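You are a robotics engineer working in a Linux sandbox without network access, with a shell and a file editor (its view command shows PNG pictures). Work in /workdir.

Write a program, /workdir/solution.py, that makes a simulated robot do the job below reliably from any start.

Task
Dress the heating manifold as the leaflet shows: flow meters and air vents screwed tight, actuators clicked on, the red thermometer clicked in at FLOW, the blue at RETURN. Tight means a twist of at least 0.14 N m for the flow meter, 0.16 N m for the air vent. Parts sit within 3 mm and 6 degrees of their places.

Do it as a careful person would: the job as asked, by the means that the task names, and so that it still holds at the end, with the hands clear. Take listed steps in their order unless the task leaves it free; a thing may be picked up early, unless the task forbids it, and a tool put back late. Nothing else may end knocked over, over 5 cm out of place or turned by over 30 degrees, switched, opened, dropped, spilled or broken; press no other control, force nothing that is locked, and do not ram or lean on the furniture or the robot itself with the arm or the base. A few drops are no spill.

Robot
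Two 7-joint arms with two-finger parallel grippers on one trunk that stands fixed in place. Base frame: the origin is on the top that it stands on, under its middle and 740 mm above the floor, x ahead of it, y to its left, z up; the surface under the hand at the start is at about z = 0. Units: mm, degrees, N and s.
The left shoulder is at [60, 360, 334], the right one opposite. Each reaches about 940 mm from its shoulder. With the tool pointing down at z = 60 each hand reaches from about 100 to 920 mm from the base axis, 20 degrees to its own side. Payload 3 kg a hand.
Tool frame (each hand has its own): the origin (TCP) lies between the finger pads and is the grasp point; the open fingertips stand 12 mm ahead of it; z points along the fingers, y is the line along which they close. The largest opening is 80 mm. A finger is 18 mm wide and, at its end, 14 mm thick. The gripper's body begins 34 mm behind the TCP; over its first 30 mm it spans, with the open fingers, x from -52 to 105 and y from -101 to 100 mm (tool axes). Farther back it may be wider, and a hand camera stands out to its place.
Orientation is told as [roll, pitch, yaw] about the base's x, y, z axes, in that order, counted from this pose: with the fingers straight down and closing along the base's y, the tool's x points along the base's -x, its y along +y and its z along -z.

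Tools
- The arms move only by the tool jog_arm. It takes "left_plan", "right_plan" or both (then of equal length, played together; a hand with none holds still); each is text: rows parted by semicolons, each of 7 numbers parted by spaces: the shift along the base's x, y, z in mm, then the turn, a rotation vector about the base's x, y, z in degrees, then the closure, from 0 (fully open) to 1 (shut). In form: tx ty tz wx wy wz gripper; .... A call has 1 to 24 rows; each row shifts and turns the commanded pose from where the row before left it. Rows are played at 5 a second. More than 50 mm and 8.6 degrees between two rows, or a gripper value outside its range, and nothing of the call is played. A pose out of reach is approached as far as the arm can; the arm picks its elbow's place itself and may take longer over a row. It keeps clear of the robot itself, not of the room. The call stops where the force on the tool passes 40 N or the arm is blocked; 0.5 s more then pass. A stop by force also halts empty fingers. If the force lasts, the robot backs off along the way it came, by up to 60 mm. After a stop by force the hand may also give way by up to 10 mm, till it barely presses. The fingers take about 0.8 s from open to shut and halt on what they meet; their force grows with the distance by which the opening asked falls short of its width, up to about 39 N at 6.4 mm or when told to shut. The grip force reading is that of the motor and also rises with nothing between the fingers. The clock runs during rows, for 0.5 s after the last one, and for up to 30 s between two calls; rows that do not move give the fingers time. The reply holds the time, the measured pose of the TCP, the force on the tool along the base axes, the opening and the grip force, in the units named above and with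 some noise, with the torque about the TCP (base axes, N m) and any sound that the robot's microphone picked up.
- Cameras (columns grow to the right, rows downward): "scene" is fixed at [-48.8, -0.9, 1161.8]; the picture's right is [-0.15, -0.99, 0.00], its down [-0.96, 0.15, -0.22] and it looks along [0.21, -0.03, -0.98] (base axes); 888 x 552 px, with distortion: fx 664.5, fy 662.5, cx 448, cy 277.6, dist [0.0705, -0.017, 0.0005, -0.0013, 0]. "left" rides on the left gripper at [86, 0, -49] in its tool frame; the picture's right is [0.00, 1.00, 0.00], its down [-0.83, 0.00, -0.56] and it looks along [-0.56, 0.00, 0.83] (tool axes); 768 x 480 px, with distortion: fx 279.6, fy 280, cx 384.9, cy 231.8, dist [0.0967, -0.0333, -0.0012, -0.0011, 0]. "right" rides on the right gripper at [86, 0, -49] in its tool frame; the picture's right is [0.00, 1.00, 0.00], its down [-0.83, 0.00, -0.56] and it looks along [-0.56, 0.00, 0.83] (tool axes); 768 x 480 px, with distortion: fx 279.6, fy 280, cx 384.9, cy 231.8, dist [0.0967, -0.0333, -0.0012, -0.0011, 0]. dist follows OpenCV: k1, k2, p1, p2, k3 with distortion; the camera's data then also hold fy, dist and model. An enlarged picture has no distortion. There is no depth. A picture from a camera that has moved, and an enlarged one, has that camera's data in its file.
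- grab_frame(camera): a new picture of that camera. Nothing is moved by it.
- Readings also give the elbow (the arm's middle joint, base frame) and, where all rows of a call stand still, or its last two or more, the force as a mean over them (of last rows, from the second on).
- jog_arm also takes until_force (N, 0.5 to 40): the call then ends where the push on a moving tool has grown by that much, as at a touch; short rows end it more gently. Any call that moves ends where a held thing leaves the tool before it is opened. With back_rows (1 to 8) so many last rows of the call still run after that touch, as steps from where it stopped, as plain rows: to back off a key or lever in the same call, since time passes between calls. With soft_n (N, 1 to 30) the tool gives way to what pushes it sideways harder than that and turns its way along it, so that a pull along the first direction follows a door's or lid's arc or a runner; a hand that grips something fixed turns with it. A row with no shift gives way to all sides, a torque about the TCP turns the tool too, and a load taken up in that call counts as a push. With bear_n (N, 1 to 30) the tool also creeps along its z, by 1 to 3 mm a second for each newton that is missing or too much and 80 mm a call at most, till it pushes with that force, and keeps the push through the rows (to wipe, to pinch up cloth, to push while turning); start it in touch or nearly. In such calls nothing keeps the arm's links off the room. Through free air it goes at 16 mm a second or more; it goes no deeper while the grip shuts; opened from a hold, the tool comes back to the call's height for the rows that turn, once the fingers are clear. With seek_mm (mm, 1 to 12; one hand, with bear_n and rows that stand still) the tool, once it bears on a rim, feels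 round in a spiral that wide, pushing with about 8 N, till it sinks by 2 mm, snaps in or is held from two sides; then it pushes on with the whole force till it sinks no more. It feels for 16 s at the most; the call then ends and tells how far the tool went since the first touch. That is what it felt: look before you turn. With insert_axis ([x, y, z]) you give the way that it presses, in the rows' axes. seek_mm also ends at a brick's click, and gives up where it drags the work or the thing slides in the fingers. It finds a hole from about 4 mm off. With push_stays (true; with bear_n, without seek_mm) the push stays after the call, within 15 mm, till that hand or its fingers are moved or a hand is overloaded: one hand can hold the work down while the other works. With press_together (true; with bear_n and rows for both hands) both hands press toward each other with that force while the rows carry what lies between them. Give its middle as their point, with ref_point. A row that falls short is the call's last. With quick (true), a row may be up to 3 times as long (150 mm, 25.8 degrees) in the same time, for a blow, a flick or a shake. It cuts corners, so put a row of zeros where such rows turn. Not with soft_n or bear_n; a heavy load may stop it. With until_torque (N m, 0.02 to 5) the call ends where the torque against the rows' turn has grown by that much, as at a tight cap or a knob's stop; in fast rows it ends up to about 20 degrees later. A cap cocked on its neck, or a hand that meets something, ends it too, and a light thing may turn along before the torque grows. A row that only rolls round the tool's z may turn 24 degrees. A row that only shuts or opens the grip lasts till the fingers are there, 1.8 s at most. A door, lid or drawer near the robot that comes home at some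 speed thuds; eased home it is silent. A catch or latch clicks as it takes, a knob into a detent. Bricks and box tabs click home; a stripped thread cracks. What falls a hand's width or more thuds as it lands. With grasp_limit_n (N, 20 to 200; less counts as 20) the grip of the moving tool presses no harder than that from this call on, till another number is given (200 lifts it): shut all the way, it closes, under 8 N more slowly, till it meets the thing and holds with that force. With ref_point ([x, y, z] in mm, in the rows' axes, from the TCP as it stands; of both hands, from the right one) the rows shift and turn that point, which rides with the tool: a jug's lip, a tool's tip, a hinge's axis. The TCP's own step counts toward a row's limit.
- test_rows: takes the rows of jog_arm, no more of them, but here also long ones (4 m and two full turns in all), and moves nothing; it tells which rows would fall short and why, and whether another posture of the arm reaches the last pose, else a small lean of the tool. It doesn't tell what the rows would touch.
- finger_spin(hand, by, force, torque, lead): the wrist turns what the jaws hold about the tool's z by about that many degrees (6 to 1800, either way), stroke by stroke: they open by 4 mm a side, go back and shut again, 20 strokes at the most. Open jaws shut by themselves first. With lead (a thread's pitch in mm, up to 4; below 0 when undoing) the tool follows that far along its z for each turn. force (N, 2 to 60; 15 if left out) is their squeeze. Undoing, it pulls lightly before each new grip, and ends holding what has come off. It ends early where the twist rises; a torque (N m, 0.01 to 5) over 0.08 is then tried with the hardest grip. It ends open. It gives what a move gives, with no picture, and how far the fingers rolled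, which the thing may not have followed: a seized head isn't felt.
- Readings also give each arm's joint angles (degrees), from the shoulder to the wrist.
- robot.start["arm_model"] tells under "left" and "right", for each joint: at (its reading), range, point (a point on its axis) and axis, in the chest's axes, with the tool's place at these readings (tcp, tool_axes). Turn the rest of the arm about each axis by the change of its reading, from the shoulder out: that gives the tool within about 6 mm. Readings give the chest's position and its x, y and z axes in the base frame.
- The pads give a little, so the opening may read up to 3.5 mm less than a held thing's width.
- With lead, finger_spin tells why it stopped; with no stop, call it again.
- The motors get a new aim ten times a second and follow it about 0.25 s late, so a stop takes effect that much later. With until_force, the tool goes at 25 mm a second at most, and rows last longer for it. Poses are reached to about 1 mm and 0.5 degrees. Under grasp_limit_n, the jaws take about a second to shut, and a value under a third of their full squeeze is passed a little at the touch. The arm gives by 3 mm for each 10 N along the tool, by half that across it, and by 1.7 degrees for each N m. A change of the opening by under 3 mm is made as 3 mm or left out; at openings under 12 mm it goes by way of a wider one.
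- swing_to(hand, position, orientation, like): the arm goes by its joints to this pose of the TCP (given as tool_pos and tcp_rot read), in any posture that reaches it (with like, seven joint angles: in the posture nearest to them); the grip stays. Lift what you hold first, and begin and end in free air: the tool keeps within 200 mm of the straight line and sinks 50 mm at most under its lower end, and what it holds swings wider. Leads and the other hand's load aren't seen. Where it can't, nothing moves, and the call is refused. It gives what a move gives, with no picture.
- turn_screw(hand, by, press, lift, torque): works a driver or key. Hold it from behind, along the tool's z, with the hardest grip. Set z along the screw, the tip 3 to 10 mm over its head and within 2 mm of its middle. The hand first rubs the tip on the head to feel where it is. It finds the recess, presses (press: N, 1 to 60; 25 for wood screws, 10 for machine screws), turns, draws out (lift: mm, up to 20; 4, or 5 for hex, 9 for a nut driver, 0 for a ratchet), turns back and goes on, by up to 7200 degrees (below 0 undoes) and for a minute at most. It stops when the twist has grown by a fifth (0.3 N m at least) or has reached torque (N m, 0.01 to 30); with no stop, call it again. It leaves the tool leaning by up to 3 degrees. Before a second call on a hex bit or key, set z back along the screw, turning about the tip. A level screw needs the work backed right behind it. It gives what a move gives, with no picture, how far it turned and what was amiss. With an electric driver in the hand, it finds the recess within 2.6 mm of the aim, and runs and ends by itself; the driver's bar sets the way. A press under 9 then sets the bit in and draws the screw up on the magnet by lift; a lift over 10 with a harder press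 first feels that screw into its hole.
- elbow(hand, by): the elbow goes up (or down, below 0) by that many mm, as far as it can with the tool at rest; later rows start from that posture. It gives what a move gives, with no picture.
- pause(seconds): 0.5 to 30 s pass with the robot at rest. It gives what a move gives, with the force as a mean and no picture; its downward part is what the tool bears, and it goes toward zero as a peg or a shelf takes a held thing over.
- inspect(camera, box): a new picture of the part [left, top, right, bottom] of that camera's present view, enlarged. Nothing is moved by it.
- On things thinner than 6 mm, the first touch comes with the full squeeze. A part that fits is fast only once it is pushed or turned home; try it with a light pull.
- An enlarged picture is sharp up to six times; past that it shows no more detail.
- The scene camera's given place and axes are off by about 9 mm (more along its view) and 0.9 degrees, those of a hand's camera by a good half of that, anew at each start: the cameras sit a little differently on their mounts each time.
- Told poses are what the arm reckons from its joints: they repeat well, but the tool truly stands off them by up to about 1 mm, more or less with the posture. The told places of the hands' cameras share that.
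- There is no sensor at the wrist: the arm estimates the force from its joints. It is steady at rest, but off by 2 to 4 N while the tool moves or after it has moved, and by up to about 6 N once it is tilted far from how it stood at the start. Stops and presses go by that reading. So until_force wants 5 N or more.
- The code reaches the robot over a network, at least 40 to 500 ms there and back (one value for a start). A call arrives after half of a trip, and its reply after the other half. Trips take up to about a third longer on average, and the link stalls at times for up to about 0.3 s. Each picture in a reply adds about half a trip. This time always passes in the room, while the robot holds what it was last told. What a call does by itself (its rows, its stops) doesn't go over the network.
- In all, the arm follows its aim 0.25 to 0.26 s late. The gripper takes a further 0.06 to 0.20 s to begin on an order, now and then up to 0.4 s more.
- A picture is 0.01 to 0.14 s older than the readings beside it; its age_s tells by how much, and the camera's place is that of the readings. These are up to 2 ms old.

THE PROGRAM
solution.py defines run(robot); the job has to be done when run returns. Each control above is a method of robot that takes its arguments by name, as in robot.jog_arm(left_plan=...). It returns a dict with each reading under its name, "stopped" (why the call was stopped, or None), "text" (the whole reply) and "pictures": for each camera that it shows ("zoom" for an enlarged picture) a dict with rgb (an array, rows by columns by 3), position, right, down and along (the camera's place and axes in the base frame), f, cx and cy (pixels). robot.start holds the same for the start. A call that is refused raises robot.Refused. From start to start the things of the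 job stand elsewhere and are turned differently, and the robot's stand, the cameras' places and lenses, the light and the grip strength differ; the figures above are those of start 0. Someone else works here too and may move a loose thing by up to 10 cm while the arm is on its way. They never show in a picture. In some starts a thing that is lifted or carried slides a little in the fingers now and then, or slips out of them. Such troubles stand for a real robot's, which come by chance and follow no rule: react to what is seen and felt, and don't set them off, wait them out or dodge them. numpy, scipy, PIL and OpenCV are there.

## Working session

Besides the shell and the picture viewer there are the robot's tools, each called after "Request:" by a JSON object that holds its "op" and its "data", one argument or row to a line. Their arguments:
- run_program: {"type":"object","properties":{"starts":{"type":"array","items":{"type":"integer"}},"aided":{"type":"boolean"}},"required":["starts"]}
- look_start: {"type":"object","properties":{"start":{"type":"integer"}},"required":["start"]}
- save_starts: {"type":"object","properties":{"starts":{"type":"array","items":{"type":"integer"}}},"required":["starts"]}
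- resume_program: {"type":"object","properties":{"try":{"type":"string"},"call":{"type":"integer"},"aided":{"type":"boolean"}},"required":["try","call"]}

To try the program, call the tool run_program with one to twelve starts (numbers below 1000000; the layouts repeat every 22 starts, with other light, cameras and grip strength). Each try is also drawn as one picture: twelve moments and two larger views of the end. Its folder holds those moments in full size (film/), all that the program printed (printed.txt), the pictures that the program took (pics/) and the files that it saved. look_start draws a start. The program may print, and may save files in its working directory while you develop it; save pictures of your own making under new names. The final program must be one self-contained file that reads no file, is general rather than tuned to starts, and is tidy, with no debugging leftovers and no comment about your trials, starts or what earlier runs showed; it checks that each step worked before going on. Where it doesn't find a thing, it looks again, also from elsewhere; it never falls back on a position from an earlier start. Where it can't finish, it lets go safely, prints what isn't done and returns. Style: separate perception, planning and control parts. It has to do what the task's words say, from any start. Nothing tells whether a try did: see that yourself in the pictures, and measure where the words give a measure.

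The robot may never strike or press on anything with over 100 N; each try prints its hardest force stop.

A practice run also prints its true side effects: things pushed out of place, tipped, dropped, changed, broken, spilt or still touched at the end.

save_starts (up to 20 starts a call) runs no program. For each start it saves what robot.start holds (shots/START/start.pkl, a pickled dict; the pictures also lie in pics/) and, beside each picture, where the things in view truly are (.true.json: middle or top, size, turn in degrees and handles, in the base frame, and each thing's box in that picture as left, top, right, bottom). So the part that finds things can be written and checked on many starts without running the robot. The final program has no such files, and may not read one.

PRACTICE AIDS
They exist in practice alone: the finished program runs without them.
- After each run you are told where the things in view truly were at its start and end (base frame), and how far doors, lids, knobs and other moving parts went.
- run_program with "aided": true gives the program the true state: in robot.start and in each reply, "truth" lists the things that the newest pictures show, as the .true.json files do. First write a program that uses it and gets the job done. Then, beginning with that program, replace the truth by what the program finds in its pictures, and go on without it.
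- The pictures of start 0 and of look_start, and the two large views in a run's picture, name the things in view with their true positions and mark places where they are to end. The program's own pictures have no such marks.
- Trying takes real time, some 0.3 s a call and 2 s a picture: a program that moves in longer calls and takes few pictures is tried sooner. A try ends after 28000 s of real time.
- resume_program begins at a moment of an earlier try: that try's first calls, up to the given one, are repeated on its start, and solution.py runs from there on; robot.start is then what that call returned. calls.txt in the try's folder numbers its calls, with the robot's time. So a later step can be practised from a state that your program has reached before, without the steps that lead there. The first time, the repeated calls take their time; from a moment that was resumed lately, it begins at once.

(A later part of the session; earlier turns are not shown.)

```bash
cd /workdir && cat src/10_shapes.py src/40_chain.py; cat dev/log.py dev/t_job.py dev/st.py dev/L dev/lg.sh; ls dev; ls runs | tail -30
```

```text
# ======================================================================================
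# What the things look like
# ======================================================================================

BRASS, RED, BLUE, PALE, PLAIN = range(5)


class Lathe:
    """A solid of revolution. Its outline lists (radius, height, colour of the face that follows),
    from the underside outward, up the wall and inward across the top."""

    CELL = 0.2

    def __init__(self, outline):
        self.rh = np.array([corner[:2] for corner in outline], float)
        self.colours = np.array([corner[2] for corner in outline])
        self.radius, self.height = self.rh.max(0)
        self.core = np.zeros((int(self.height / self.CELL) + 8, int(self.radius / self.CELL) + 8), np.uint8)
        cv2.fillPoly(self.core, [np.int32(np.round(self.rh / self.CELL + [0, 3]))], 1)
        self.core = cv2.erode(self.core, np.ones((3, 3), np.uint8))
        self.step = np.roll(self.rh, -1, 0) - self.rh
        self.length = np.linalg.norm(self.step, axis=1)
        self.normal = unit(self.step[:, ::-1] * [1, -1])

    def middle(self, pose):
        return pose.at(self.height / 2)

    def _in_sight(self, points, eye):
        """Which points the solid itself does not hide; all in its own frame."""
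        reach = np.arange(0.8, np.hypot(self.height, 2 * self.radius), 1.3)
        probe = points[:, None] + unit(eye - points)[:, None] * reach[:, None]
        col = np.clip(np.hypot(probe[..., 0], probe[..., 1]) / self.CELL + 0.5, 0, self.core.shape[1] - 1)
        row = np.clip(probe[..., 2] / self.CELL + 3.5, 0, self.core.shape[0] - 1)
        return ~self.core[row.astype(int), col.astype(int)].any(1)

    @staticmethod
    def _points(r, h, phi):
        return np.stack(np.broadcast_arrays(r * np.cos(phi), r * np.sin(phi), h), -1).reshape(-1, 3)

    def edges(self, pose, eye, spacing):
        """Points and tangents of the rims and the silhouette that are seen from eye."""
        eye = pose.local(eye)
        toward, away = np.arctan2(eye[1], eye[0]), max(np.hypot(*eye[:2]), 1e-6)
        points, tangents = [], []
        for (r, h), (dr, dh), (nr, nh), length in zip(self.rh, self.step, self.normal, self.length):
            if r > 0:
                count = max(8, int(2 * np.pi * r / spacing))
                phi = toward + 2 * np.pi * np.arange(count) / count
                points.append(self._points(r, h, phi))
                tangents.append(self._points(1.0, 0.0, phi + np.pi / 2))
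            grazing = (nr * r - nh * (eye[2] - h)) / (nr * away) if nr > 0.1 else 2
            if abs(grazing) < 1 and r + dr > 0:
                count = max(1, int(length / spacing))
                t = (np.arange(count) + 0.5) / count
                for phi in toward + np.arccos(grazing) * np.array([1, -1]):
                    points.append(self._points(r + t * dr, h + t * dh, phi))
                    tangents.append(self._points(np.full(count, dr / length), dh / length, phi))
        points, tangents = np.vstack(points), np.vstack(tangents)
        seen = self._in_sight(points, eye)
        return pose(points[seen]), tangents[seen] @ pose.R.T

    def skin(self, pose, eye, spacing):
        """Points on the coloured faces that are seen from eye, their colours and their apparent areas."""
        eye = pose.local(eye)
        points, colours, areas = [], [], []
        for (r, h), (dr, dh), (nr, nh), length, colour in zip(self.rh, self.step, self.normal, self.length,
                                                              self.colours):
            if colour == PLAIN or r + dr / 2 <= 0:
                continue
            rows, count = max(1, int(length / spacing)), max(8, int(2 * np.pi * (r + dr / 2) / spacing))
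            t, phi = grid((np.arange(rows) + 0.5) / rows, 2 * np.pi * np.arange(count) / count).T
            face = self._points(r + t * dr, h + t * dh, phi)
            facing = np.sum(self._points(nr, nh, phi) * unit(eye - face), 1)
            front = facing > 0.25
            points.append(face[front])
            colours.append(np.full(front.sum(), colour))
            areas.append((facing * length / rows * 2 * np.pi * (r + t * dr) / count)[front])
        points = np.vstack(points)
        seen = self._in_sight(points, eye)
        return pose(points[seen]), np.concatenate(colours)[seen], np.concatenate(areas)[seen]


class Kind(Lathe):
    """One sort of part. Besides standing on its foot it may rest with its axis at the given tilts, the likeliest first.
    It is searched for by its marks: a colour, the height at which there is most of it and its radius there."""

    def __init__(self, name, count, outline, hull, marks, tilts):
        super().__init__(outline)
        self.name, self.count, self.marks, self.tilts = name, count, marks, tilts
        self.grey = marks[0][0] == PALE
        self.solids = [Solid.rod(low * UP, high * UP, radius) for radius, low, high in hull]

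    def resting(self, place, heading=0.0, tilt=0.0):
        """The pose with the middle of the part over a place, and its lowest point at the level of that place."""
        axis = direction(heading, tilt)
        foot = np.array(place, float) - axis * self.height / 2
        foot[2] = place[2] + np.max(self.rh @ [np.hypot(*axis[:2]), -axis[2]])
        return Pose.along(foot, axis)

    def settled(self, tilt):
        """The tilt at which the part comes to rest when it is let go at a tilt."""
        return min((0.0, *self.tilts), key=lambda rest: abs(rest - tilt))


def thermometer(name, colour):
    return Kind(name, 1, [(0, 0, PLAIN), (4, 0, PALE), (4, 18, colour), (20, 18, colour), (20, 30.5, colour),
                          (18.5, 32, colour), (16.5, 32, PALE), (0, 32, PLAIN)],
                hull=[(4, 0, 18), (20, 18, 32)], marks=[(colour, 28, 20)], tilts=(48.4, 90.0, 180.0))


METER = Kind("flow meter", 4, [(0, 12, PLAIN), (8.5, 12, PLAIN), (8.5, 0, BRASS), (12, 0, BRASS), (12, 20, BRASS),
                               (10, 22, BRASS), (8, 22, PALE), (8, 34.7, PLAIN), (8, 38, PALE), (8, 54, PALE),
                               (6, 56, PALE), (0, 56, PLAIN)],
             hull=[(12, 0, 22), (8, 22, 56)], marks=[(BRASS, 11, 12)], tilts=(96.7,))
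VENT = Kind("air vent", 2, [(0, 12, PLAIN), (9, 12, PLAIN), (9, 0, BRASS), (13.5, 0, BRASS), (13.5, 14, BRASS),
                            (16, 16.3, BRASS), (16, 42, BRASS), (13, 46, BRASS), (5, 46, PLAIN), (5, 54, PLAIN),
                            (0, 54, PLAIN)],
            hull=[(16, 0, 46), (5, 46, 54)], marks=[(BRASS, 24, 16)], tilts=(90.0,))
COLLAR = Kind("locking collar", 4, [(12.6, 0, PLAIN), (17, 0, RED), (17, 16, RED), (13.8, 16, RED), (12.6, 14.8, RED)],
              hull=[(17, 0, 16)], marks=[(RED, 12, 17)], tilts=(90.0,))
RING = Kind("adapter ring", 4, [(12.4, 0, PLAIN), (16.5, 0, PALE), (16.5, 11, PALE), (13.4, 11, PALE),
                                (12.4, 10, PALE)],
            hull=[(16.5, 0, 11)], marks=[(PALE, 8, 16.5)], tilts=(90.0,))
ACTUATOR = Kind("actuator", 4, [(0, 19, PLAIN), (17, 19, PLAIN), (17, 1.5, PLAIN), (18.5, 0, PALE), (20.5, 0, PALE),
                                (20.5, 46, PALE), (18, 50, PALE), (10.3, 50, BLUE), (10.3, 53, BLUE), (0, 53, PLAIN)],
                hull=[(20.5, 0, 50), (10, 50, 53)], marks=[(PALE, 25, 20.5), (BLUE, 52, 6)], tilts=(90.0, 180.0))
DIALS = RED_DIAL, BLUE_DIAL = thermometer("red thermometer", RED), thermometer("blue thermometer", BLUE)
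SCREWED, CLICKED = (METER, VENT), (ACTUATOR, *DIALS)
KINDS = (METER, VENT, COLLAR, RED_DIAL, BLUE_DIAL, RING, ACTUATOR)


def stud(radius, height, chamfer):
    return Lathe([(0, 0, PLAIN), (radius, 0, BRASS), (radius, height - chamfer, BRASS),
                  (radius - chamfer, height, BRASS), (0, height, PLAIN)])


class Manifold:
    """The manifold and what stands with it, in a frame on the table under the first RETURN valve."""

    BAR, FLOW, RETURN = 66.5, 90.0, 0.0
    BOARD, RACK = Solid.box((-41, 131), (-255, 110), (-50, 10)), Solid.box((164, 194), (-42, 62), (-50, 24))
    CIRCUITS, VENT_END, WELL_END = (0.0, -50.0, -100.0, -150.0), -215.0, 69.0
    METER_STUD, VENT_STUD, VALVE = stud(7.75, 10.4, 1), stud(8.5, 10.4, 1), stud(12, 12.5, 1.5)
    WELL = Lathe([(4.4, 0, PLAIN), (9, 0, BRASS), (9, 19.6, BRASS), (5.85, 19.6, PLAIN), (4.4, 18.2, PLAIN)])
    MIDDLE = np.array([45.0, -70.0, BAR])

    def __init__(self, pose):
        self.pose = pose

    def on_bar(self, bar, y, height=0.0):
        return self.pose * Pose([bar, y, self.BAR + height])

    @property
    def fittings(self):
        """The turned brass fittings on the bars, each with its pose."""
        rows = [(self.METER_STUD, self.FLOW, y) for y in self.CIRCUITS]
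        rows += [(self.VALVE, self.RETURN, y) for y in self.CIRCUITS]
        for bar in (self.FLOW, self.RETURN):
            rows += [(self.VENT_STUD, bar, self.VENT_END), (self.WELL, bar, self.WELL_END)]
        return [(shape, self.on_bar(bar, y)) for shape, bar, y in rows]

    @cached_property
    def bars(self):
        """The bars and their ball valves, with the room under them."""
        return [solid.moved(self.pose) for bar in (self.FLOW, self.RETURN)
                for solid in (Solid.box((bar - 16, bar + 16), (-233, 101), (10, self.BAR)),
                              Solid.box((bar - 19, bar + 19), (40, 101), (10, self.BAR - 2)))]

    @cached_property
    def solids(self):
        """Bars, brackets, board, the thermometers' rack, the two walls of the corner and the next workplace."""
        brackets = [Solid.box((-24, 114), (y - 8, y + 8), (10, 34)) for y in (32, -182)]
        bounds = [Solid.box((451, 900), (-900, 1500), (-50, 2000)), Solid.box((-900, 900), (-1200, -671), (-50, 2000)),
                  Solid.box((-400, 460), (790, 1500), (-50, 300))]
        return self.bars + [solid.moved(self.pose) for solid in (*brackets, self.BOARD, self.RACK, *bounds)]

    def ground(self, point):
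        """The place under a point where a part would rest: on the board, in a hole of the rack or on the table."""
        local = self.pose.local([[*point[:2], 0]])
        level = 10.0 if self.BOARD.distance(local)[0] < 0 else 6.0 if self.RACK.distance(local)[0] < 0 else 0.0
        return np.array([*point[:2], level])

    def on_table(self, points):
        """Which points lie over the table between the robot's stand and the walls."""
        x, y, _ = np.moveaxis(self.pose.local(points), -1, 0)
        return (points[..., 0] > -20) & (x < 456) & (y > -676) & (y < 780)


class Leaflet:
    """The sloping sheet and its props, in a frame at the middle of its foot with z up the slope."""

    width, height = 420.0, 308.0
    USUAL = Pose([234, -44, 0], turn(30 * EY))
    SHEET = Solid.box((-2, 6), (-width / 2 - 5, width / 2 + 5), (-10, height + 4))
    PROPS = Solid.box((0, 150), (-width / 2 + 75, width / 2 - 75), (-90, height))
    ANYWHERE = Solid.box((-20, 150), (-365, 365), (-90, height + 15))
    FOOT, RULES = grid([0], span(width / 2 - 10, 15), [0]), grid([0], [-201, 0, 201], np.arange(15, 90, 8))


# The gripper in its tool frame, and the robot's own stand in the base frame.
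HAND_CAMERA = Pose([86, 0, -49], np.column_stack([EY, unit([-0.827, 0, -0.562]), unit([-0.562, 0, 0.827])]))
HAND = [Solid.box((-21, 21), (-101, 101), (-108, -34)), Solid.box((-52, -21), (-23, 23), (-82, -45)),
        Solid.box((-13, 13), (-13, 13), (-25, 2)).moved(HAND_CAMERA),
        Solid.box((21, 87), (-13, 13), (-108, -64)), Solid.rod([0, 0, -108], [0, 0, -210], 50)]
STAND = [Solid.rod([0, 0, -50], [0, 0, 60], 48), Solid.box((-60, 65), (-24, 24), (60, 130)),
         Solid.rod([0, 0, 130], [0, 0, 1300], 30),
         *(solid.moved(Pose([60, y, 0])) for y in (360, -360)
           for solid in (Solid.box((-155, 28), (-95, 95), (-50, 20)), Solid.box((-155, 0), (-75, 75), (0, 130)),
                         Solid.rod(-50 * UP, 70 * UP, 74), Solid.rod(70 * UP, 400 * UP, 64)))]
# Balls that cover an arm from the elbow to the hand: a joint, the way from its point along its own axis and along
# the next one (after the last, the tool's y), and a radius. The forearm ends in a blade that stands out to one side.
ARM = np.array([(2, -60, 0, 60), (3, -57, 0, 58), (3, 0, 0, 58), (3, 57, 0, 58), (4, -324, 0, 58), (4, -275, 0, 60),
                (4, -220, 0, 58), (4, -145, 12, 52), (4, -70, 8, 54), (4, 0, 0, 55), (4, -180, 48, 45), (4, -125, 70, 46),
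                (4, -65, 82, 46), (4, 0, 80, 53), (4, 0, 40, 56), (6, -141, 0, 52), (6, -107, 0, 50),
                (6, -25, 55, 32), (6, -25, -55, 32)])
# The room into which the robot does not let an elbow go, that behind its stand to which no way leads a wrist,
# and that round the arms' bases which it bars to a hand.
TRUNK = Solid.rod(200 * UP, 1300 * UP, 76)
BEHIND = Solid.box((-900, -40), (-130, 130), (0, 430))
KEEP_OUT = [Solid.rod([60, y, -50], [60, y, top], radius) for y in (360, -360) for top, radius in ((95, 101), (440, 95))]


def fingers(opening):
    half = opening / 2
    return [Solid.box((-x, x), sorted((side * half, side * (half + thick))), z)
            for side in (1, -1)
            for x, thick, z in ((9, 15, (-6, 12)), (10, 18, (-14, -6)), (10, 22, (-23, -14)), (11, 27, (-34, -23)))]



# ======================================================================================
# Planning
# ======================================================================================


class Chain:
    """Kinematics of one arm. The first three axes meet in the shoulder, the fifth and sixth in the wrist."""

    MARGIN = 4.0
    EASE = np.array([20, 20, 20, 8, 20, 15, 20])

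    def __init__(self, model, chest):
        self.zero = np.array(model["at"], float)
        self.low, self.high = np.array(model["range"], float).T + [[self.MARGIN], [-self.MARGIN]]
        self.points = chest(model["point"])
        self.axes = unit(np.array(model["axis"]) @ chest.R.T)
        self.tool = chest * Pose(model["tcp"], Rotation.from_matrix(np.transpose(model["tool_axes"])).as_matrix())
        self.shoulder = self.points[0]
        self.neutral = np.array([10.0, -25.0, 0.0, 135.0, 0.0, 80.0, 0.0])

    def skeleton(self, q):
        """The tool's pose, and each joint's point and axis. The arms are mirror images, and so are these axes."""
        R, shift, points, axes = np.eye(3), np.zeros(3), np.empty((7, 3)), np.empty((7, 3))
        for i, change in enumerate(q - self.zero):
            points[i], axes[i] = R @ self.points[i] + shift, R @ self.axes[i]
            R = R @ turn(self.axes[i] * change)
            shift = points[i] - R @ self.points[i]
        return Pose(shift, R) * self.tool, points, axes * np.sign(self.axes[0] @ UP)

    def forward(self, q):
        return self.skeleton(q)[0]

    def _pair(self, i, a, b, branch):
        """Turns of joints i and i + 1 that together take a to b."""
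        u, v = self.axes[i], self.axes[i + 1]
        rest = np.sum(a * a, -1) - (b @ u) ** 2 - (a @ v) ** 2
        between = np.outer(b @ u, u) + np.outer(a @ v, v) + np.outer(branch * np.sqrt(rest), np.cross(u, v))
        return angle_about(u, between, b), angle_about(v, a, between)

    def _postures(self, target, rolls):
        """All postures that reach a pose of the tool with the last joint at one of the given angles."""
        shoulder, elbow, wrist, flange = self.points[[0, 3, 4, 6]]
        roll, hand_branch, arm_branch = grid(rolls, [1, -1], [1, -1]).T
        change = np.zeros((7, len(roll)))
        change[6] = roll - self.zero[6]
        motion = target * self.tool.inverse()
        R = motion.R @ turns(self.axes[6], -change[6])
        upper, lower, reach = shoulder - elbow, wrist - elbow, shoulder - motion(flange) - R @ (wrist - flange)
        with np.errstate(invalid="ignore"):
            cosine = (upper @ upper + lower @ lower - np.sum(reach * reach, 1)) / 2
            opening = np.degrees(np.arccos(cosine / np.linalg.norm(upper) / np.linalg.norm(lower)))
            change[3] = angle_about(self.axes[3], lower, upper) - opening
            unbend = turns(self.axes[3], -change[3])
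            change[4:6] = self._pair(4, np.einsum("nij,ni->nj", R, reach), unbend @ upper - lower, hand_branch)
            R = R @ turns(self.axes[5], -change[5]) @ turns(self.axes[4], -change[4]) @ unbend
            change[0:2] = self._pair(0, np.tile(self.axes[2], (len(R), 1)), R @ self.axes[2], arm_branch)
            twist = turns(self.axes[1], -change[1]) @ turns(self.axes[0], -change[0]) @ R
            change[2] = angle_about(self.axes[2], self.axes[1], twist @ self.axes[1])
            middle = (self.low + self.high) / 2
            q = (self.zero + change.T - middle + 180) % 360 - 180 + middle
            return q[np.all((q >= self.low) & (q <= self.high), 1)]

    def awkwardness(self, q):
        """Grows with the elbow's swing to the side and its nearness to the trunk, with the wrist's twist
        and with the nearness of a joint's limit."""
        first, second, third = map(turns, self.axes[:3], np.atleast_2d(q - self.zero).T)
        elbow = self.shoulder + first @ second @ third @ (self.points[3] - self.shoulder)
        crowded = ramp(TRUNK.distance(elbow), 110, 50).reshape(q.shape[:-1])
        tight = ramp(np.minimum(q - self.low, self.high - q), self.EASE, 0)
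        swing = np.abs(q[..., 2]) * ramp(np.abs(q[..., 1]), -1, 10)
        return swing / 60 + 2 * crowded + np.abs(q[..., 4]) / 200 + np.sum(tight ** 2, -1)

    def solve(self, target, near=None):
        """The easiest posture for a pose of the tool, or the one nearest to a given posture; None if out of reach."""
        rolls = np.arange(self.low[6], self.high[6], 3) if near is None else near[6] + span(45, 3)
        for _ in range(2):
            found = self._postures(target, rolls)
            if not len(found):
                return None
            q = found[np.argmin(self.awkwardness(found) if near is None else np.sum((found - near) ** 2, 1))]
            rolls = q[6] + span(3, 0.125)
        return q



# ---------------- development only ----------------
import pickle,time,os,json
np.set_printoptions(precision=1,suppress=True,linewidth=200)
LOG=open('log.txt','w'); NC=[0]; STATE={}
def log(*a): print(f'[{NC[0]}]',*a,file=LOG,flush=True)
_call=Link.__call__
def spy(self,name,**k):
    NC[0]+=1
    try: r=_call(self,name,**k)
    except Trouble as e:
        NC[0]-=1; log('REFUSED',name,k.get('hand'),k.get('position'),k.get('like'),'from',self.readings.get(str(k.get('hand'))+'_joint angles')); raise
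    if r.get('truth'): STATE['truth']=r['truth']
    opts={a:b for a,b in k.items() if a not in('left_plan','right_plan','position','orientation','like','hand','camera','box','insert_axis')}
    if 'time' in r:
        sd=k.get('hand') or ('left' if 'left_plan' in k else 'right')
        notes=[l for l in r['text'].split('\n') if l.strip() and not l.startswith(('left_','right_','time','chest','truth','stops so far','head pan')) and 'joints allow' not in l]
        if opts or r.get('stopped') or notes or 1: log('*' if opts or notes else ' ',name,sd[0],opts or '','t=%.0f'%r['time'],np.array(r[sd+'_tool_pos']),'F',np.array(r[sd+'_wrist_force']),'w',r[sd+'_grip_width'],'q7',r[sd+'_joint angles'][6],'T',r[sd+'_torque'][2],' | '.join(notes)[:400])
    return r
Link.__call__=spy
def wrap(name,fmt):
    f=globals()[name]
    def g(*a,**k):
        r=f(*a,**k); log(' ',name,fmt(a,r)); STATE.setdefault('seen',[]).append((NC[0],name,a,r)); dump_seen(name,a,r); return r
    globals()[name]=g
def dump_seen(name,a,r):
    v=a[0][0] if isinstance(a[0],list) else a[0]; shape=a[1]; P=r[0] if isinstance(r,tuple) else a[2].shifted(r)
    im=(255*(v.rgb/255.)**.8).astype('u1').copy(); px,seen=v.look(shape.edges(P,v.pose.p,1.5)[0])
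    for u in px[seen]: cv2.circle(im,(int(u[0]*16),int(u[1]*16)),22,(0,255,0),-1,cv2.LINE_AA,4)
    cv2.imwrite(f'o{NC[0]:04d}_{name[7:]}.jpg',im[::-1,::-1,::-1]); STATE['seen'].clear()
wrap('locate_resting',lambda a,r:f'{a[1].name} d={a[1].middle(r[0])-a[1].middle(a[2])} ang={angle_between(r[0].axis,a[2].axis):.1f} s={r[1]:.2f}')
wrap('locate_held',lambda a,r:f'd={(a[1].middle(r[0])-a[1].middle(a[2]))@a[3].R} ang={turn_vector(turn_onto(a[2].axis,r[0].axis))@a[3].R} s={r[1]:.2f}')
wrap('locate_guide',lambda a,r:f'd={r}')
wrap('locate_fitted',lambda a,r:f'{a[1].name} d={r[0].p-a[2].p} ang={angle_between(r[0].axis,UP):.1f} s={r[1]:.2f}')
KN={k.name:k for k in KINDS}
def save_state(c,seats=()):
    w=c.world; P=lambda p:(p.p,p.R)
    pickle.dump(dict(manifold=P(w.manifold.pose),leaflet=P(w.leaflet),parts=[(p.kind.name,*P(p.pose)) for p in w.parts],seated=[p.seated for p in w.parts],perched=[p.perched for p in w.parts],
      seats=[w.parts.index(s.part) if s.part in w.parts else None for s in seats],
      cams={h:(a.camera.error.p,a.camera.error.R,a.camera.table,*P(a.manifold.pose)) for h,a in c.arms.items()}),open('world.pkl' if not os.path.exists('world.pkl') else f'state{NC[0]:04d}.pkl','wb'))
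def resumed(robot):
    """a crew in the state named in dev/resume.json"""
    if 'arm_model' in robot.start and robot.start['time']==0: return None,None
    R=json.load(open('/workdir/dev/resume.json')); s0=pickle.load(open(f"/workdir/shots/{R['start']%22}/start.pkl",'rb')); D=pickle.load(open('/workdir/runs/'+R['state'],'rb'))
    for k in ('arm_model','chest position','chest axes'): robot.start.setdefault(k,s0[k])
    robot.start['pictures']=s0['pictures'] if 'left' not in robot.start.get('pictures',{}) else robot.start['pictures']; NC[0]=R['call']
    c=Crew(robot); w=c.world; w.manifold=Manifold(Pose(*D['manifold'])); w.leaflet=Pose(*D['leaflet']); w.surveyed=True
    w.parts=[Part(KN[n],Pose(p,Q),s) for (n,p,Q),s in zip(D['parts'],D.get('seated',[False]*30))]
    for h,a in c.arms.items():
        e=D['cams'][h]; a.camera.error=Pose(*e[:2]); a.camera.table=e[2]; a.manifold=Manifold(Pose(*e[3:]))
    for p,x in zip(w.parts,D.get('perched',[])): p.perched=x
    seats=leaflet_steps(w.manifold)
    for s,i in zip(seats,D.get('seats',[])): s.part=None if i is None else w.parts[i]
    return c,seats
def truth_near(name,p):
    L=[t for t in STATE.get('truth',[]) if name in t['name']]
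    return min(L,key=lambda t:np.linalg.norm(np.array(t['centre'][:2])-p[:2])) if L else None
_om=outline_match
def outline_match(*a):
    r=_om(*a); log('CALIB',round(r,2),a[0][0].camera.error.p); return r
import traceback
_carry=Job._carry_out
def carry(self,mv):
    save_state(self.crew,self.agenda.seats); g=mv.grip
    log('MOVE',mv.seat.name if mv.seat else mv.part.kind.name+(' ^' if mv.goal.axis[2]>.8 else ' ~'),mv.side,f'h{g.height:g} t{g.tilt:g} s{g.skew:g} r{g.roll:g}' if isinstance(g,Grip) else 'hook' if isinstance(g,Hook) else f'pinch{g.above}',mv.part.middle,f'tilt {angle_between(mv.part.pose.axis,UP):.0f}','->',mv.part.kind.middle(mv.goal),f'cost {mv.pick.cost:.1f} {mv.put.cost:.1f} cpu {time.process_time():.0f}')
    _carry(self,mv)
Job._carry_out=carry
_T=Trouble.__init__
def _ti(self,*a): _T(self,*a); log('TROUBLE',*a)
Trouble.__init__=_ti
_rc=Crew._recount
def rc(self,*a,**k):
    old=list(self.world.parts); _rc(self,*a,**k)
    d=lambda p:(p.kind.name,p.middle.round().tolist(),round(angle_between(p.pose.axis,UP)))
    log('RECOUNT gone',[d(p) for p in old if p not in self.world.parts],'new',[d(p) for p in self.world.parts if p not in old] if old else len(self.world.parts),'missing',[k.name for k in self.world.missing()],f'cpu {time.process_time():.0f}')
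Crew._recount=rc
if os.path.exists('/workdir/dev/hook.py'): exec(open('/workdir/dev/hook.py').read())
def run(robot):
    c,seats=resumed(robot); job=Job(robot)
    try:
        if c is None: job.work()
        else:
            job.crew,job.world=c,c.world; job.agenda=Agenda(c.world); job.agenda.seats=seats
            while job.agenda.todo: job._fill(job.agenda.todo[0])
    except Trouble as t: print('Giving up',t); log(traceback.format_exc())
    try: job.let_go(); job.withdraw()
    except Trouble as t: print('withdraw',t)
    job.report(); print('calls',NC[0],'t',job.crew.link.readings['time'],'cpu',round(time.process_time()))
exec(open('/workdir/dev/off.py').read())
KN={k.name:k for k in KINDS}
def state(run,call,n=None):
    f=glob.glob(f'/workdir/runs/{run}*/state{call:04d}.pkl')[0] if call else glob.glob(f'/workdir/runs/{run}*/world.pkl')[0]
    D=pickle.load(open(f,'rb')); s=start(int(run.split('start')[1])%22)
    w=World({h:Chain(s['arm_model'][h],Pose(s['chest position'],np.transpose(s['chest axes']))) for h in HANDS})
    w.manifold=Manifold(Pose(*D['manifold'])); w.leaflet=Pose(*D['leaflet']); w.surveyed=True; w.joints={h:w.parked(h) for h in HANDS}
    w.parts=[Part(KN[n],Pose(p,Q),s,x) for (n,p,Q),s,x in zip(D['parts'],D['seated'],D['perched'])]
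    A=Agenda(w)
    for s,i in zip(A.seats,D.get('seats',[])): s.part=None if i is None else w.parts[i]
    return w,A
def cams_of(run,call):
    D=pickle.load(open(glob.glob(f'/workdir/runs/{run}*/state{call:04d}.pkl')[0],'rb')); C={}
    for h,e in D['cams'].items(): c=C[h]=Camera(); c.error=Pose(*e[:2]); c.table=e[2]
    return C
def view_of(run,call,cam,w,opening=60):
    f=[f for f in glob.glob(f'/workdir/runs/{run}*/pics/*.png') if int(os.path.basename(f).split('_')[0])==call][0]
    return load(f,cam,w.furniture(),opening)
def view_of(run,call,cam,w,opening=60):
    d=glob.glob(f'/workdir/runs/{run}*')[0]
    calls=[int(l.split()[0]) for l in open(d+'/calls.txt') if l.split() and l.split()[-1] in('inspect','grab_frame')]
    fs=sorted((f for f in glob.glob(d+'/pics/*.png') if '/000_' not in f),key=lambda f:int(os.path.basename(f).split('_')[0]))
    return load(fs[calls.index(call)],cam,w.furniture(),opening)
def survey_views(run):
    """the calibrated pictures of a logged run's survey"""
    w,A=state(run,0); d=glob.glob(f'/workdir/runs/{run}*')[0]; D=pickle.load(open(d+'/world.pkl','rb')); C={}
    for h,e in D['cams'].items(): c=C[h]=Camera(); c.error=Pose(*e[:2]); c.table=e[2]
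    last=int(re.search(r'\[(\d+)\] RECOUNT',open(d+'/log.txt').read())[1])
    n=sum(1 for l in open(d+'/calls.txt') if l.split() and l.split()[-1] in('inspect','grab_frame') and int(l.split()[0])<=last)
    fs=sorted((f for f in glob.glob(d+'/pics/*.png') if '/000_' not in f),key=lambda f:int(os.path.basename(f).split('_')[0]))[:n]
    W=[load(f,C[f[:-4].split('_')[-1]],w.manifold.solids) for f in fs if f[:-4].split('_')[-1] in C]
    return w,W
def searches(run):
    """(call, world, views, middle, reach) of each recount after the survey of a logged run"""
    d=glob.glob(f'/workdir/runs/{run}*')[0]; L=open(d+'/log.txt').read().split('\n'); w0,W=survey_views(run); lf=find_leaflet(W,w0.manifold)
    calls=[(int(l.split()[0]),l.split()[-1]) for l in open(d+'/calls.txt') if l.split() and l.split()[-1] in('inspect','grab_frame')]
    fs=sorted((f for f in glob.glob(d+'/pics/*.png') if '/000_' not in f),key=lambda f:int(os.path.basename(f).split('_')[0]))
    wid={}; now={'l':80,'r':80}; rec=[]
    for l in L:
        m=re.match(r'\[(\d+)\] [ *] \w+ ([lr]) .* w ([\d.]+) q7',l)
        if m: now=dict(now); now[m[2]]=float(m[3]); wid[int(m[1])]=now
        if 'RECOUNT' in l: rec.append(int(l[1:l.index(']')]))
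    states=sorted(int(f[-8:-4]) for f in glob.glob(d+'/state*.pkl'))
    for lo,hi in zip(rec,rec[1:]):
        st=max([s for s in states if s<hi] or [0]); w,_=state(run,st); w.leaflet=lf; C=cams_of(run,states[0]); V=[]
        for f,(c,k) in zip(fs,calls):
            if lo<c<=hi and k=='grab_frame' and (sd:=f[:-4].split('_')[-1]) in C: V.append(load(f,C[sd],w.furniture(),wid[max(x for x in wid if x<c)][sd[0]]))
        yield hi,w,V
#!/bin/bash
awk -v a=$2 -v b=$3 '{n=substr($1,2)+0} n>=a&&n<=b' /workdir/runs/$1*/log.txt | sed -E 's/; the commanded pose.*//; s/np.float64//g' | grep -v REFUSED| cut -c1-${4:-190}
#!/bin/bash
# lg.sh RUN [pattern] : the gist of a run's log
grep -E "${2:-MOVE|TROUBLE|TIGHT|RECOUNT|REFUSED|stopped|heard}" /workdir/runs/$1*/log.txt | sed -E 's/; the commanded pose.*//; s/np.float64//g' | cut -c1-${3:-200}
L
base.py
cal.py
cal2.py
cands.py
collect.py
cover.py
cover2.py
d_left0.npy
d_left0b.npy
eval_find.py
eval_held.py
eval_plan.py
fit0.py
fit_manifold.py
held_cases.py
jm.py
lathe_tmp.py
lg.sh
log.py
meas.py
mk.sh
mont.py
off.py
ortho.py
overlay_fix.py
resume.json
see.py
shape_fit.py
slips.py
st.py
steps.py
sub.py
t_j.py
t_job.py
t_mech.py
t_pos.py
t_survey.py
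t_x.py
t_x2.py
t_x_tight.py
tight.py
why.py
why2.py
worlds
x_base.py
039_start51
040_start46
041_start44
041_start50
041_start52
041_start53
041_start54
042_start54
043_start54
044_start55
044_start56
044_start58
044_start59
044_start60
045_start58
046_start58
047_start58
048_start58
049_start58
050_start61
051_start62
051_start63
051_start64
051_start65
051_start67
052_start68
052_start70
052_start77
052_start79
052_start89
```

```bash
cd /workdir && dev/lg.sh 052_start70 "MOVE|TROUBLE" 160 | head -40; echo; dev/L 052_start70 70 135 230
```

```text
[50] MOVE adapter ring ^ left h9.5 t25 s0 r0 [ 231.3 -420.8    5.5] tilt 0 -> [480.  250.    5.5] cost 1.0 0.1 cpu 91
[73] MOVE adapter ring ^ left hook [ 180.9 -341.1    5.5] tilt 0 -> [ 211.2 -358.6    5.5] cost 3.6 3.0 cpu 101
[81] TROUBLE the finger does not get into the adapter ring
[82] MOVE adapter ring ^ left hook [ 181.4 -339.7    5.5] tilt 0 -> [ 198.9 -370.     5.5] cost 3.6 3.1 cpu 110
[88] TROUBLE the finger does not get into the adapter ring
[89] MOVE adapter ring ^ left hook [ 181.1 -340.     5.5] tilt 0 -> [ 198.6 -370.3    5.5] cost 3.6 3.2 cpu 118
[95] TROUBLE the finger does not get into the adapter ring
[96] MOVE adapter ring ^ right hook [ 181.4 -339.8    5.5] tilt 0 -> [ 211.7 -357.3    5.5] cost 5.0 4.1 cpu 127
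[107] TROUBLE the finger does not get into the adapter ring
[108] MOVE flow meter 1 right h44 t0 s0 r0 [498.8  76.   28. ] tilt 0 -> [375.2 -65.3  94.5] cost -0.0 0.1 cpu 136
[159] MOVE flow meter 2 left h44 t0 s0 r0 [361.3 109.9  28. ] tilt 0 -> [ 375.1 -115.3   94.5] cost 0.0 0.0 cpu 147
[208] MOVE flow meter ^ right h42 t72 s0 r0 [261.7 145.3  11. ] tilt 97 -> [230. 200.  28.] cost 1.2 0.5 cpu 159
[232] MOVE flow meter 3 right h44 t0 s0 r0 [229.7 200.4  28. ] tilt 0 -> [ 375.1 -165.3   94.5] cost 0.4 0.0 cpu 169
[282] MOVE flow meter ^ left h42 t67 s0 r0 [135.9 120.8  11. ] tilt 97 -> [480. 400.  28.] cost 0.7 0.3 cpu 178
[302] MOVE flow meter 4 left h44 t0 s0 r0 [480.4 400.   28. ] tilt 0 -> [ 375.  -215.3   94.5] cost 0.1 0.0 cpu 188
[352] MOVE air vent at FLOW left h37 t0 s0 r0 [ 464.9 -260.9   27. ] tilt 0 -> [ 374.9 -280.3   93.5] cost 0.3 0.0 cpu 199
[399] MOVE air vent at RETURN left h37 t0 s0 r0 [ 477.2 -208.5   27. ] tilt 0 -> [ 284.9 -280.2   93.5] cost 0.5 0.2 cpu 210
[446] MOVE locking collar 1 right h20 t0 s0 r0 [336.3 186.5   8. ] tilt 0 -> [375.2 -65.3  79.5] cost 0.1 0.5 cpu 222
[468] MOVE locking collar 2 right h20 t0 s0 r0 [307.4 307.5   8. ] tilt 0 -> [ 375.1 -115.3   79.5] cost 0.1 0.5 cpu 233
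[490] MOVE locking collar 3 left h20 t0 s0 r0 [ 164.1 -123.1    8. ] tilt 0 -> [ 375.1 -165.3   79.5] cost 1.8 0.4 cpu 244
[515] MOVE locking collar ^ left h12 t25 s0 r0 [161.6   6.2   8. ] tilt 0 -> [480. 400.   8.] cost 0.3 0.1 cpu 256
[534] MOVE locking collar 4 left h20 t0 s0 r0 [480.4 400.    8. ] tilt 0 -> [ 375.  -215.3   79.5] cost 0.1 0.4 cpu 266
[555] MOVE red thermometer at FLOW right h28 t0 s0 r0 [465.3 -92.9  22. ] tilt 0 -> [375.3   3.7  84.1] cost 0.6 0.1 cpu 276
[578] MOVE blue thermometer at RETURN left h28 t0 s0 r0 [465.3 -16.8  22. ] tilt 0 -> [285.3   3.8  84.1] cost 0.6 0.1 cpu 287
[601] MOVE adapter ring 1 right h14 t0 s0 r0 [ 463.8 -315.4    5.5] tilt 0 -> [285.2 -65.2  72. ] cost 0.1 0.5 cpu 298
[623] MOVE adapter ring 2 left h14 t0 s0 r0 [480.6 250.6   5.5] tilt 0 -> [ 285.1 -115.2   72. ] cost 0.1 0.7 cpu 308
[647] MOVE adapter ring ^ right h9.5 t0 s0 r0 [ 566.9 -500.8    5.5] tilt 0 -> [380.  200.    5.5] cost 0.1 0.1 cpu 321
[671] MOVE adapter ring 3 left h14 t0 s0 r0 [380.  200.2   5.5] tilt 0 -> [ 285.1 -165.2   72. ] cost 0.1 0.7 cpu 332
[721] TROUBLE swing_to was refused: it found no way there; nothing moved
[847] TROUBLE there is no adapter ring that the arms can get at

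[70] * jog_arm l {'until_force': 12} t=116 [484.5 249.5  16.6] F [1.5 1.8 2. ] w 31.4 q7 6.0 T 0.4 
[71]   jog_arm l  t=117 [484.4 249.4  16.5] F [1.5 1.9 2. ] w 47.4 q7 6.0 T 0.41 
[72]   jog_arm l  t=119 [484.1 249.6  81.8] F [1.  0.9 0.3] w 47.4 q7 7.2 T 0.33 
[73]   locate_resting adapter ring d=[0.6 0.6 0. ] ang=0.0 s=0.86
[73] MOVE adapter ring ^ left hook [ 180.9 -341.1    5.5] tilt 0 -> [ 211.2 -358.6    5.5] cost 3.6 3.0 cpu 101
[74]   jog_arm l  t=130 [484.1 249.6  81.6] F [0.9 0.9 0.2] w 80.0 q7 7.2 T 0.32 
[75]   swing_to l  t=131 [485.  249.5 200.3] F [ 1.3  1.2 -0.2] w 80.0 q7 9.1 T 0.36 
[76]   swing_to l  t=133 [ 431.7 -165.6  140.1] F [ 0.5  0.  -0.1] w 80.0 q7 48.3 T 0.18 
[77]   swing_to l  t=135 [ 215.2 -372.1   89.6] F [1.4 0.6 0.6] w 80.0 q7 76.7 T 0.11 
[78]   jog_arm l  t=136 [ 215.6 -372.1   89.5] F [2.1 0.2 0.9] w 80.0 q7 76.4 T 0.13 
[79]   locate_resting adapter ring d=[0.5 1.4 0. ] ang=0.0 s=0.88
[80]   jog_arm l  t=138 [ 215.1 -371.5   81.4] F [1.1 0.6 0.4] w 80.0 q7 75.8 T 0.2 
[81] * jog_arm l {'until_force': 8} t=141 [ 214.9 -372.4   37.4] F [ 0.8 -0.9  0. ] w 80.0 q7 73.4 T 0.17 stopped in row 2 (left hand): the force on the tool changed by as much as was asked
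[81] TROUBLE the finger does not get into the adapter ring
[82]   jog_arm l  t=142 [ 216.1 -371.1   88.8] F [ 1.6 -0.5  0.2] w 80.0 q7 76.4 T 0.11 
[82] RECOUNT gone [] new [] missing [] cpu 102
[82] MOVE adapter ring ^ left hook [ 181.4 -339.7    5.5] tilt 0 -> [ 198.9 -370.     5.5] cost 3.6 3.1 cpu 110
[83]   jog_arm l  t=152 [ 216.1 -371.1   88.7] F [ 1.6 -0.5  0.2] w 80.0 q7 76.4 T 0.11 
[84]   swing_to l  t=153 [ 216.1 -371.1   88.7] F [ 1.6 -0.5  0.2] w 80.0 q7 76.4 T 0.11 
[85]   jog_arm l  t=154 [ 216.1 -371.1   88.7] F [ 1.7 -0.4  0.2] w 80.0 q7 76.4 T 0.11 
[86]   locate_resting adapter ring d=[-0.3 -0.3  0. ] ang=0.0 s=0.87
[87]   jog_arm l  t=155 [ 216.1 -371.5   81.2] F [1.9 0.3 0.5] w 80.0 q7 76.0 T 0.01 
[88] * jog_arm l {'until_force': 8} t=158 [ 214.9 -372.5   36.8] F [ 1.5 -0.3  1. ] w 80.0 q7 73.8 T 0.09 stopped in row 2 (left hand): the force on the tool changed by as much as was asked
[88] TROUBLE the finger does not get into the adapter ring
[89]   jog_arm l  t=159 [ 215.8 -371.6   88.7] F [ 0.4  0.  -0.8] w 80.0 q7 76.7 T 0.18 
[89] RECOUNT gone [] new [] missing [] cpu 110
[89] MOVE adapter ring ^ left hook [ 181.1 -340.     5.5] tilt 0 -> [ 198.6 -370.3    5.5] cost 3.6 3.2 cpu 118
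[90]   jog_arm l  t=168 [ 215.8 -371.6   88.6] F [ 0.4  0.  -0.9] w 80.0 q7 76.7 T 0.18 
[91]   swing_to l  t=169 [ 215.8 -371.6   88.6] F [ 0.3  0.  -1. ] w 80.0 q7 76.7 T 0.19 
[92]   jog_arm l  t=170 [ 215.8 -371.6   88.6] F [ 0.3  0.1 -1. ] w 80.0 q7 76.7 T 0.18 
[93]   locate_resting adapter ring d=[0.2 0.3 0. ] ang=0.0 s=0.87
[94]   jog_arm l  t=172 [ 215.5 -371.4   81.3] F [0.6 0.6 0. ] w 80.0 q7 76.2 T 0.23 
[95] * jog_arm l {'until_force': 8} t=175 [ 215.5 -372.    37.8] F [ 0.5 -1.2  1.2] w 80.0 q7 74.1 T 0.18 stopped in row 2 (left hand): the force on the tool changed by as much as was asked
[95] TROUBLE the finger does not get into the adapter ring
[96]   jog_arm l  t=176 [ 216. -371.   89.] F [ 0.4  0.3 -0.7] w 80.0 q7 76.8 T 0.15 
[96] RECOUNT gone [] new [] missing [] cpu 119
[96] MOVE adapter ring ^ right hook [ 181.4 -339.8    5.5] tilt 0 -> [ 211.7 -357.3    5.5] cost 5.0 4.1 cpu 127
[97]   swing_to l  t=186 [ 490.4 -262.8  386.8] F [ 1.4  0.4 -2.8] w 80.0 q7 29.7 T -0.01 
[98]   swing_to l  t=190 [429.2 359.4 897.9] F [-0.1  1.6 -1.7] w 80.0 q7 -81.2 T -0.3 
[99]   swing_to l  t=191 [385.4 388.2 915.5] F [ 0.1  2.6 -1.2] w 80.0 q7 -89.1 T -0.43 
[100]   jog_arm r  t=192 [ 385.4 -331.7  915.2] F [-0.4 -2.5 -0.5] w 80.0 q7 -90.0 T 0.09 
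[101]   swing_to r  t=194 [ 621.6 -246.5  595.4] F [ 0.8 -0.4  3.4] w 80.0 q7 -44.9 T 0.15 
[102]   swing_to r  t=197 [ 433.  -347.6  146. ] F [-0.5 -0.7 -0.1] w 80.0 q7 -2.0 T 0.22 
[103]   swing_to r  t=198 [ 207.  -378.2   92.3] F [ 0.1  2.2 -0.2] w 80.0 q7 17.8 T -0.01 
[104]   jog_arm r  t=199 [ 207.2 -378.3   92.1] F [-0.3  2.  -0.1] w 80.0 q7 17.4 T 0.0 
[105]   locate_resting adapter ring d=[-0.3 -1.5  0. ] ang=0.0 s=0.79
[106]   jog_arm r  t=201 [ 207.  -379.7   84.1] F [-2.4  1.6 -0.6] w 80.0 q7 19.3 T 0.18 
[107] * jog_arm r {'until_force': 8} t=204 [ 206.7 -380.5   34.4] F [-0.7 -0.8 -1.4] w 80.0 q7 30.3 T -0.27 stopped in row 2 (right hand): the force on the tool changed by as much as was asked
[107] TROUBLE the finger does not get into the adapter ring
[108]   jog_arm r  t=205 [ 206.2 -379.4   92.1] F [-2.8  1.7 -1.5] w 80.0 q7 18.4 T 0.13 
[108] RECOUNT gone [] new [] missing [] cpu 128
[108] MOVE flow meter 1 right h44 t0 s0 r0 [498.8  76.   28. ] tilt 0 -> [375.2 -65.3  94.5] cost -0.0 0.1 cpu 136
[109]   jog_arm r  t=215 [ 206.3 -379.3   92.1] F [-2.8  1.6 -1.5] w 30.2 q7 18.4 T 0.12 
[110]   swing_to r  t=217 [ 372.8 -348.8   93.5] F [-2.4 -2.   1.1] w 30.2 q7 13.9 T 0.03 
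[111]   swing_to r  t=219 [ 488.8 -275.8  158.8] F [-0.3 -1.5 -0.9] w 30.2 q7 11.9 T -0.03 
[112]   swing_to r  t=221 [ 487.3 -194.5  319.4] F [-1.3 -2.3 -0.7] w 30.2 q7 4.0 T -0.07 
[113]   swing_to r  t=223 [ 434.9 -293.7  381.9] F [-2.6  0.5  0. ] w 30.2 q7 -0.2 T 0.06 
[114]   swing_to r  t=224 [529.3 -89.8 253.1] F [-0.8  1.  -1. ] w 30.2 q7 -25.7 T 0.04 
[115]   swing_to r  t=226 [498.8  76.  108.9] F [-1.9  0.   0.5] w 30.2 q7 -45.8 T -0.08 
[116]   jog_arm r  t=227 [498.8  75.7 108.9] F [-1.6 -0.2  0.1] w 30.2 q7 -45.8 T -0.1 
[117]   locate_resting flow meter d=[-0.8 -0.9  0. ] ang=0.0 s=0.85
[118]   jog_arm r  t=228 [497.9  75.1 101. ] F [-2.  -0.9  0.1] w 30.2 q7 -45.8 T 0.05 
[119] * jog_arm r {'until_force': 14} t=232 [497.7  75.5  43.5] F [-3.1 -1.6 -1.5] w 30.2 q7 -45.6 T 0.29 
[120] * jog_arm r {'grasp_limit_n': 200} t=233 [497.5  75.4  44.8] F [-3.4 -2.2  0.1] w 15.4 q7 -45.6 T 0.16 
[121] * jog_arm r {'until_force': 22} t=236 [497.9  75.4 109.3] F [-2.5 -0.3 -4. ] w 15.4 q7 -45.3 T -0.13 
[122]   swing_to r  t=239 [416.8 -19.3 160.9] F [-2.9 -1.6 -1.1] w 15.4 q7 16.3 T 0.03 
[123]   swing_to r  t=240 [375.6 -65.4 169.3] F [-1.7 -0.1 -0.7] w 15.4 q7 43.3 T 0.02 
[124]   jog_arm r  t=241 [374.9 -65.3 168.9] F [-1.7 -0.6 -0.6] w 15.4 q7 43.3 T 0.06 
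[125]   locate_held d=[-1.2 -0.9  0.9] ang=[-0.1  0.3  0. ] s=0.83
[126]   locate_guide d=[-0.3 -0.1 -0. ]
[127] * jog_arm r {'until_force': 16} t=245 [373.9 -65.  127.7] F [0.  0.  1.4] w 15.4 q7 43.4 T 0.19 
[128]   jog_arm r  t=246 [373.9 -64.9 127.8] F [0.  0.  1.4] w 15.4 q7 43.4 T 0.19 
[129] * jog_arm r {'bear_n': 8} t=249 [373.7 -65.1 115.7] F [-3.7 -3.1  8.4] w 15.4 q7 43.5 T 0.14 
[130]   jog_arm r  t=251 [373.7 -65.1 115.7] F [-1.6 -1.1  0. ] w 26.2 q7 43.5 T 0.16 
[131]   jog_arm r  t=252 [374.5 -66.4 113.3] F [-2.6 -1.5  0.1] w 26.2 q7 43.4 T 0.17 
[132]   jog_arm r  t=253 [375.3 -66.  115.1] F [-4.1 -0.4  0.4] w 26.2 q7 42.2 T -0.09 
[133] * jog_arm r {'until_force': 10} t=254 [375.5 -65.6 114. ] F [-4.2 -1.2 -0.8] w 26.2 q7 42.2 T -0.08 
```

```bash
cd /workdir && for r in 035_start26 037_start48; do echo $r; grep -n "hook" runs/$r/log.txt | cut -c1-200; done; grep -l hook runs/*/log.txt
```

```text
035_start26
32:[50] MOVE adapter ring ^ left hook [ 181.6 -341.1    5.5] tilt 0 -> [ 259.5 -386.1    5.5] cost 3.8 1.6 cpu 59
76:[90] MOVE adapter ring ^ left hook [ 180.2 -339.2    5.5] tilt 0 -> [ 180.2 -399.2    5.5] cost 1.5 1.7 cpu 77
037_start48
32:[50] MOVE adapter ring ^ left hook [ 181.1 -341.1    5.5] tilt 0 -> [ 233.  -371.1    5.5] cost 3.3 2.0 cpu 75
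runs/035_start26/log.txt
runs/035_start27/log.txt
runs/035_start35/log.txt
runs/037_start45/log.txt
runs/037_start48/log.txt
runs/037_start57/log.txt
runs/044_start55/log.txt
runs/051_start67/log.txt
runs/052_start70/log.txt
runs/052_start77/log.txt
runs/052_start79/log.txt
runs/052_start89/log.txt
```

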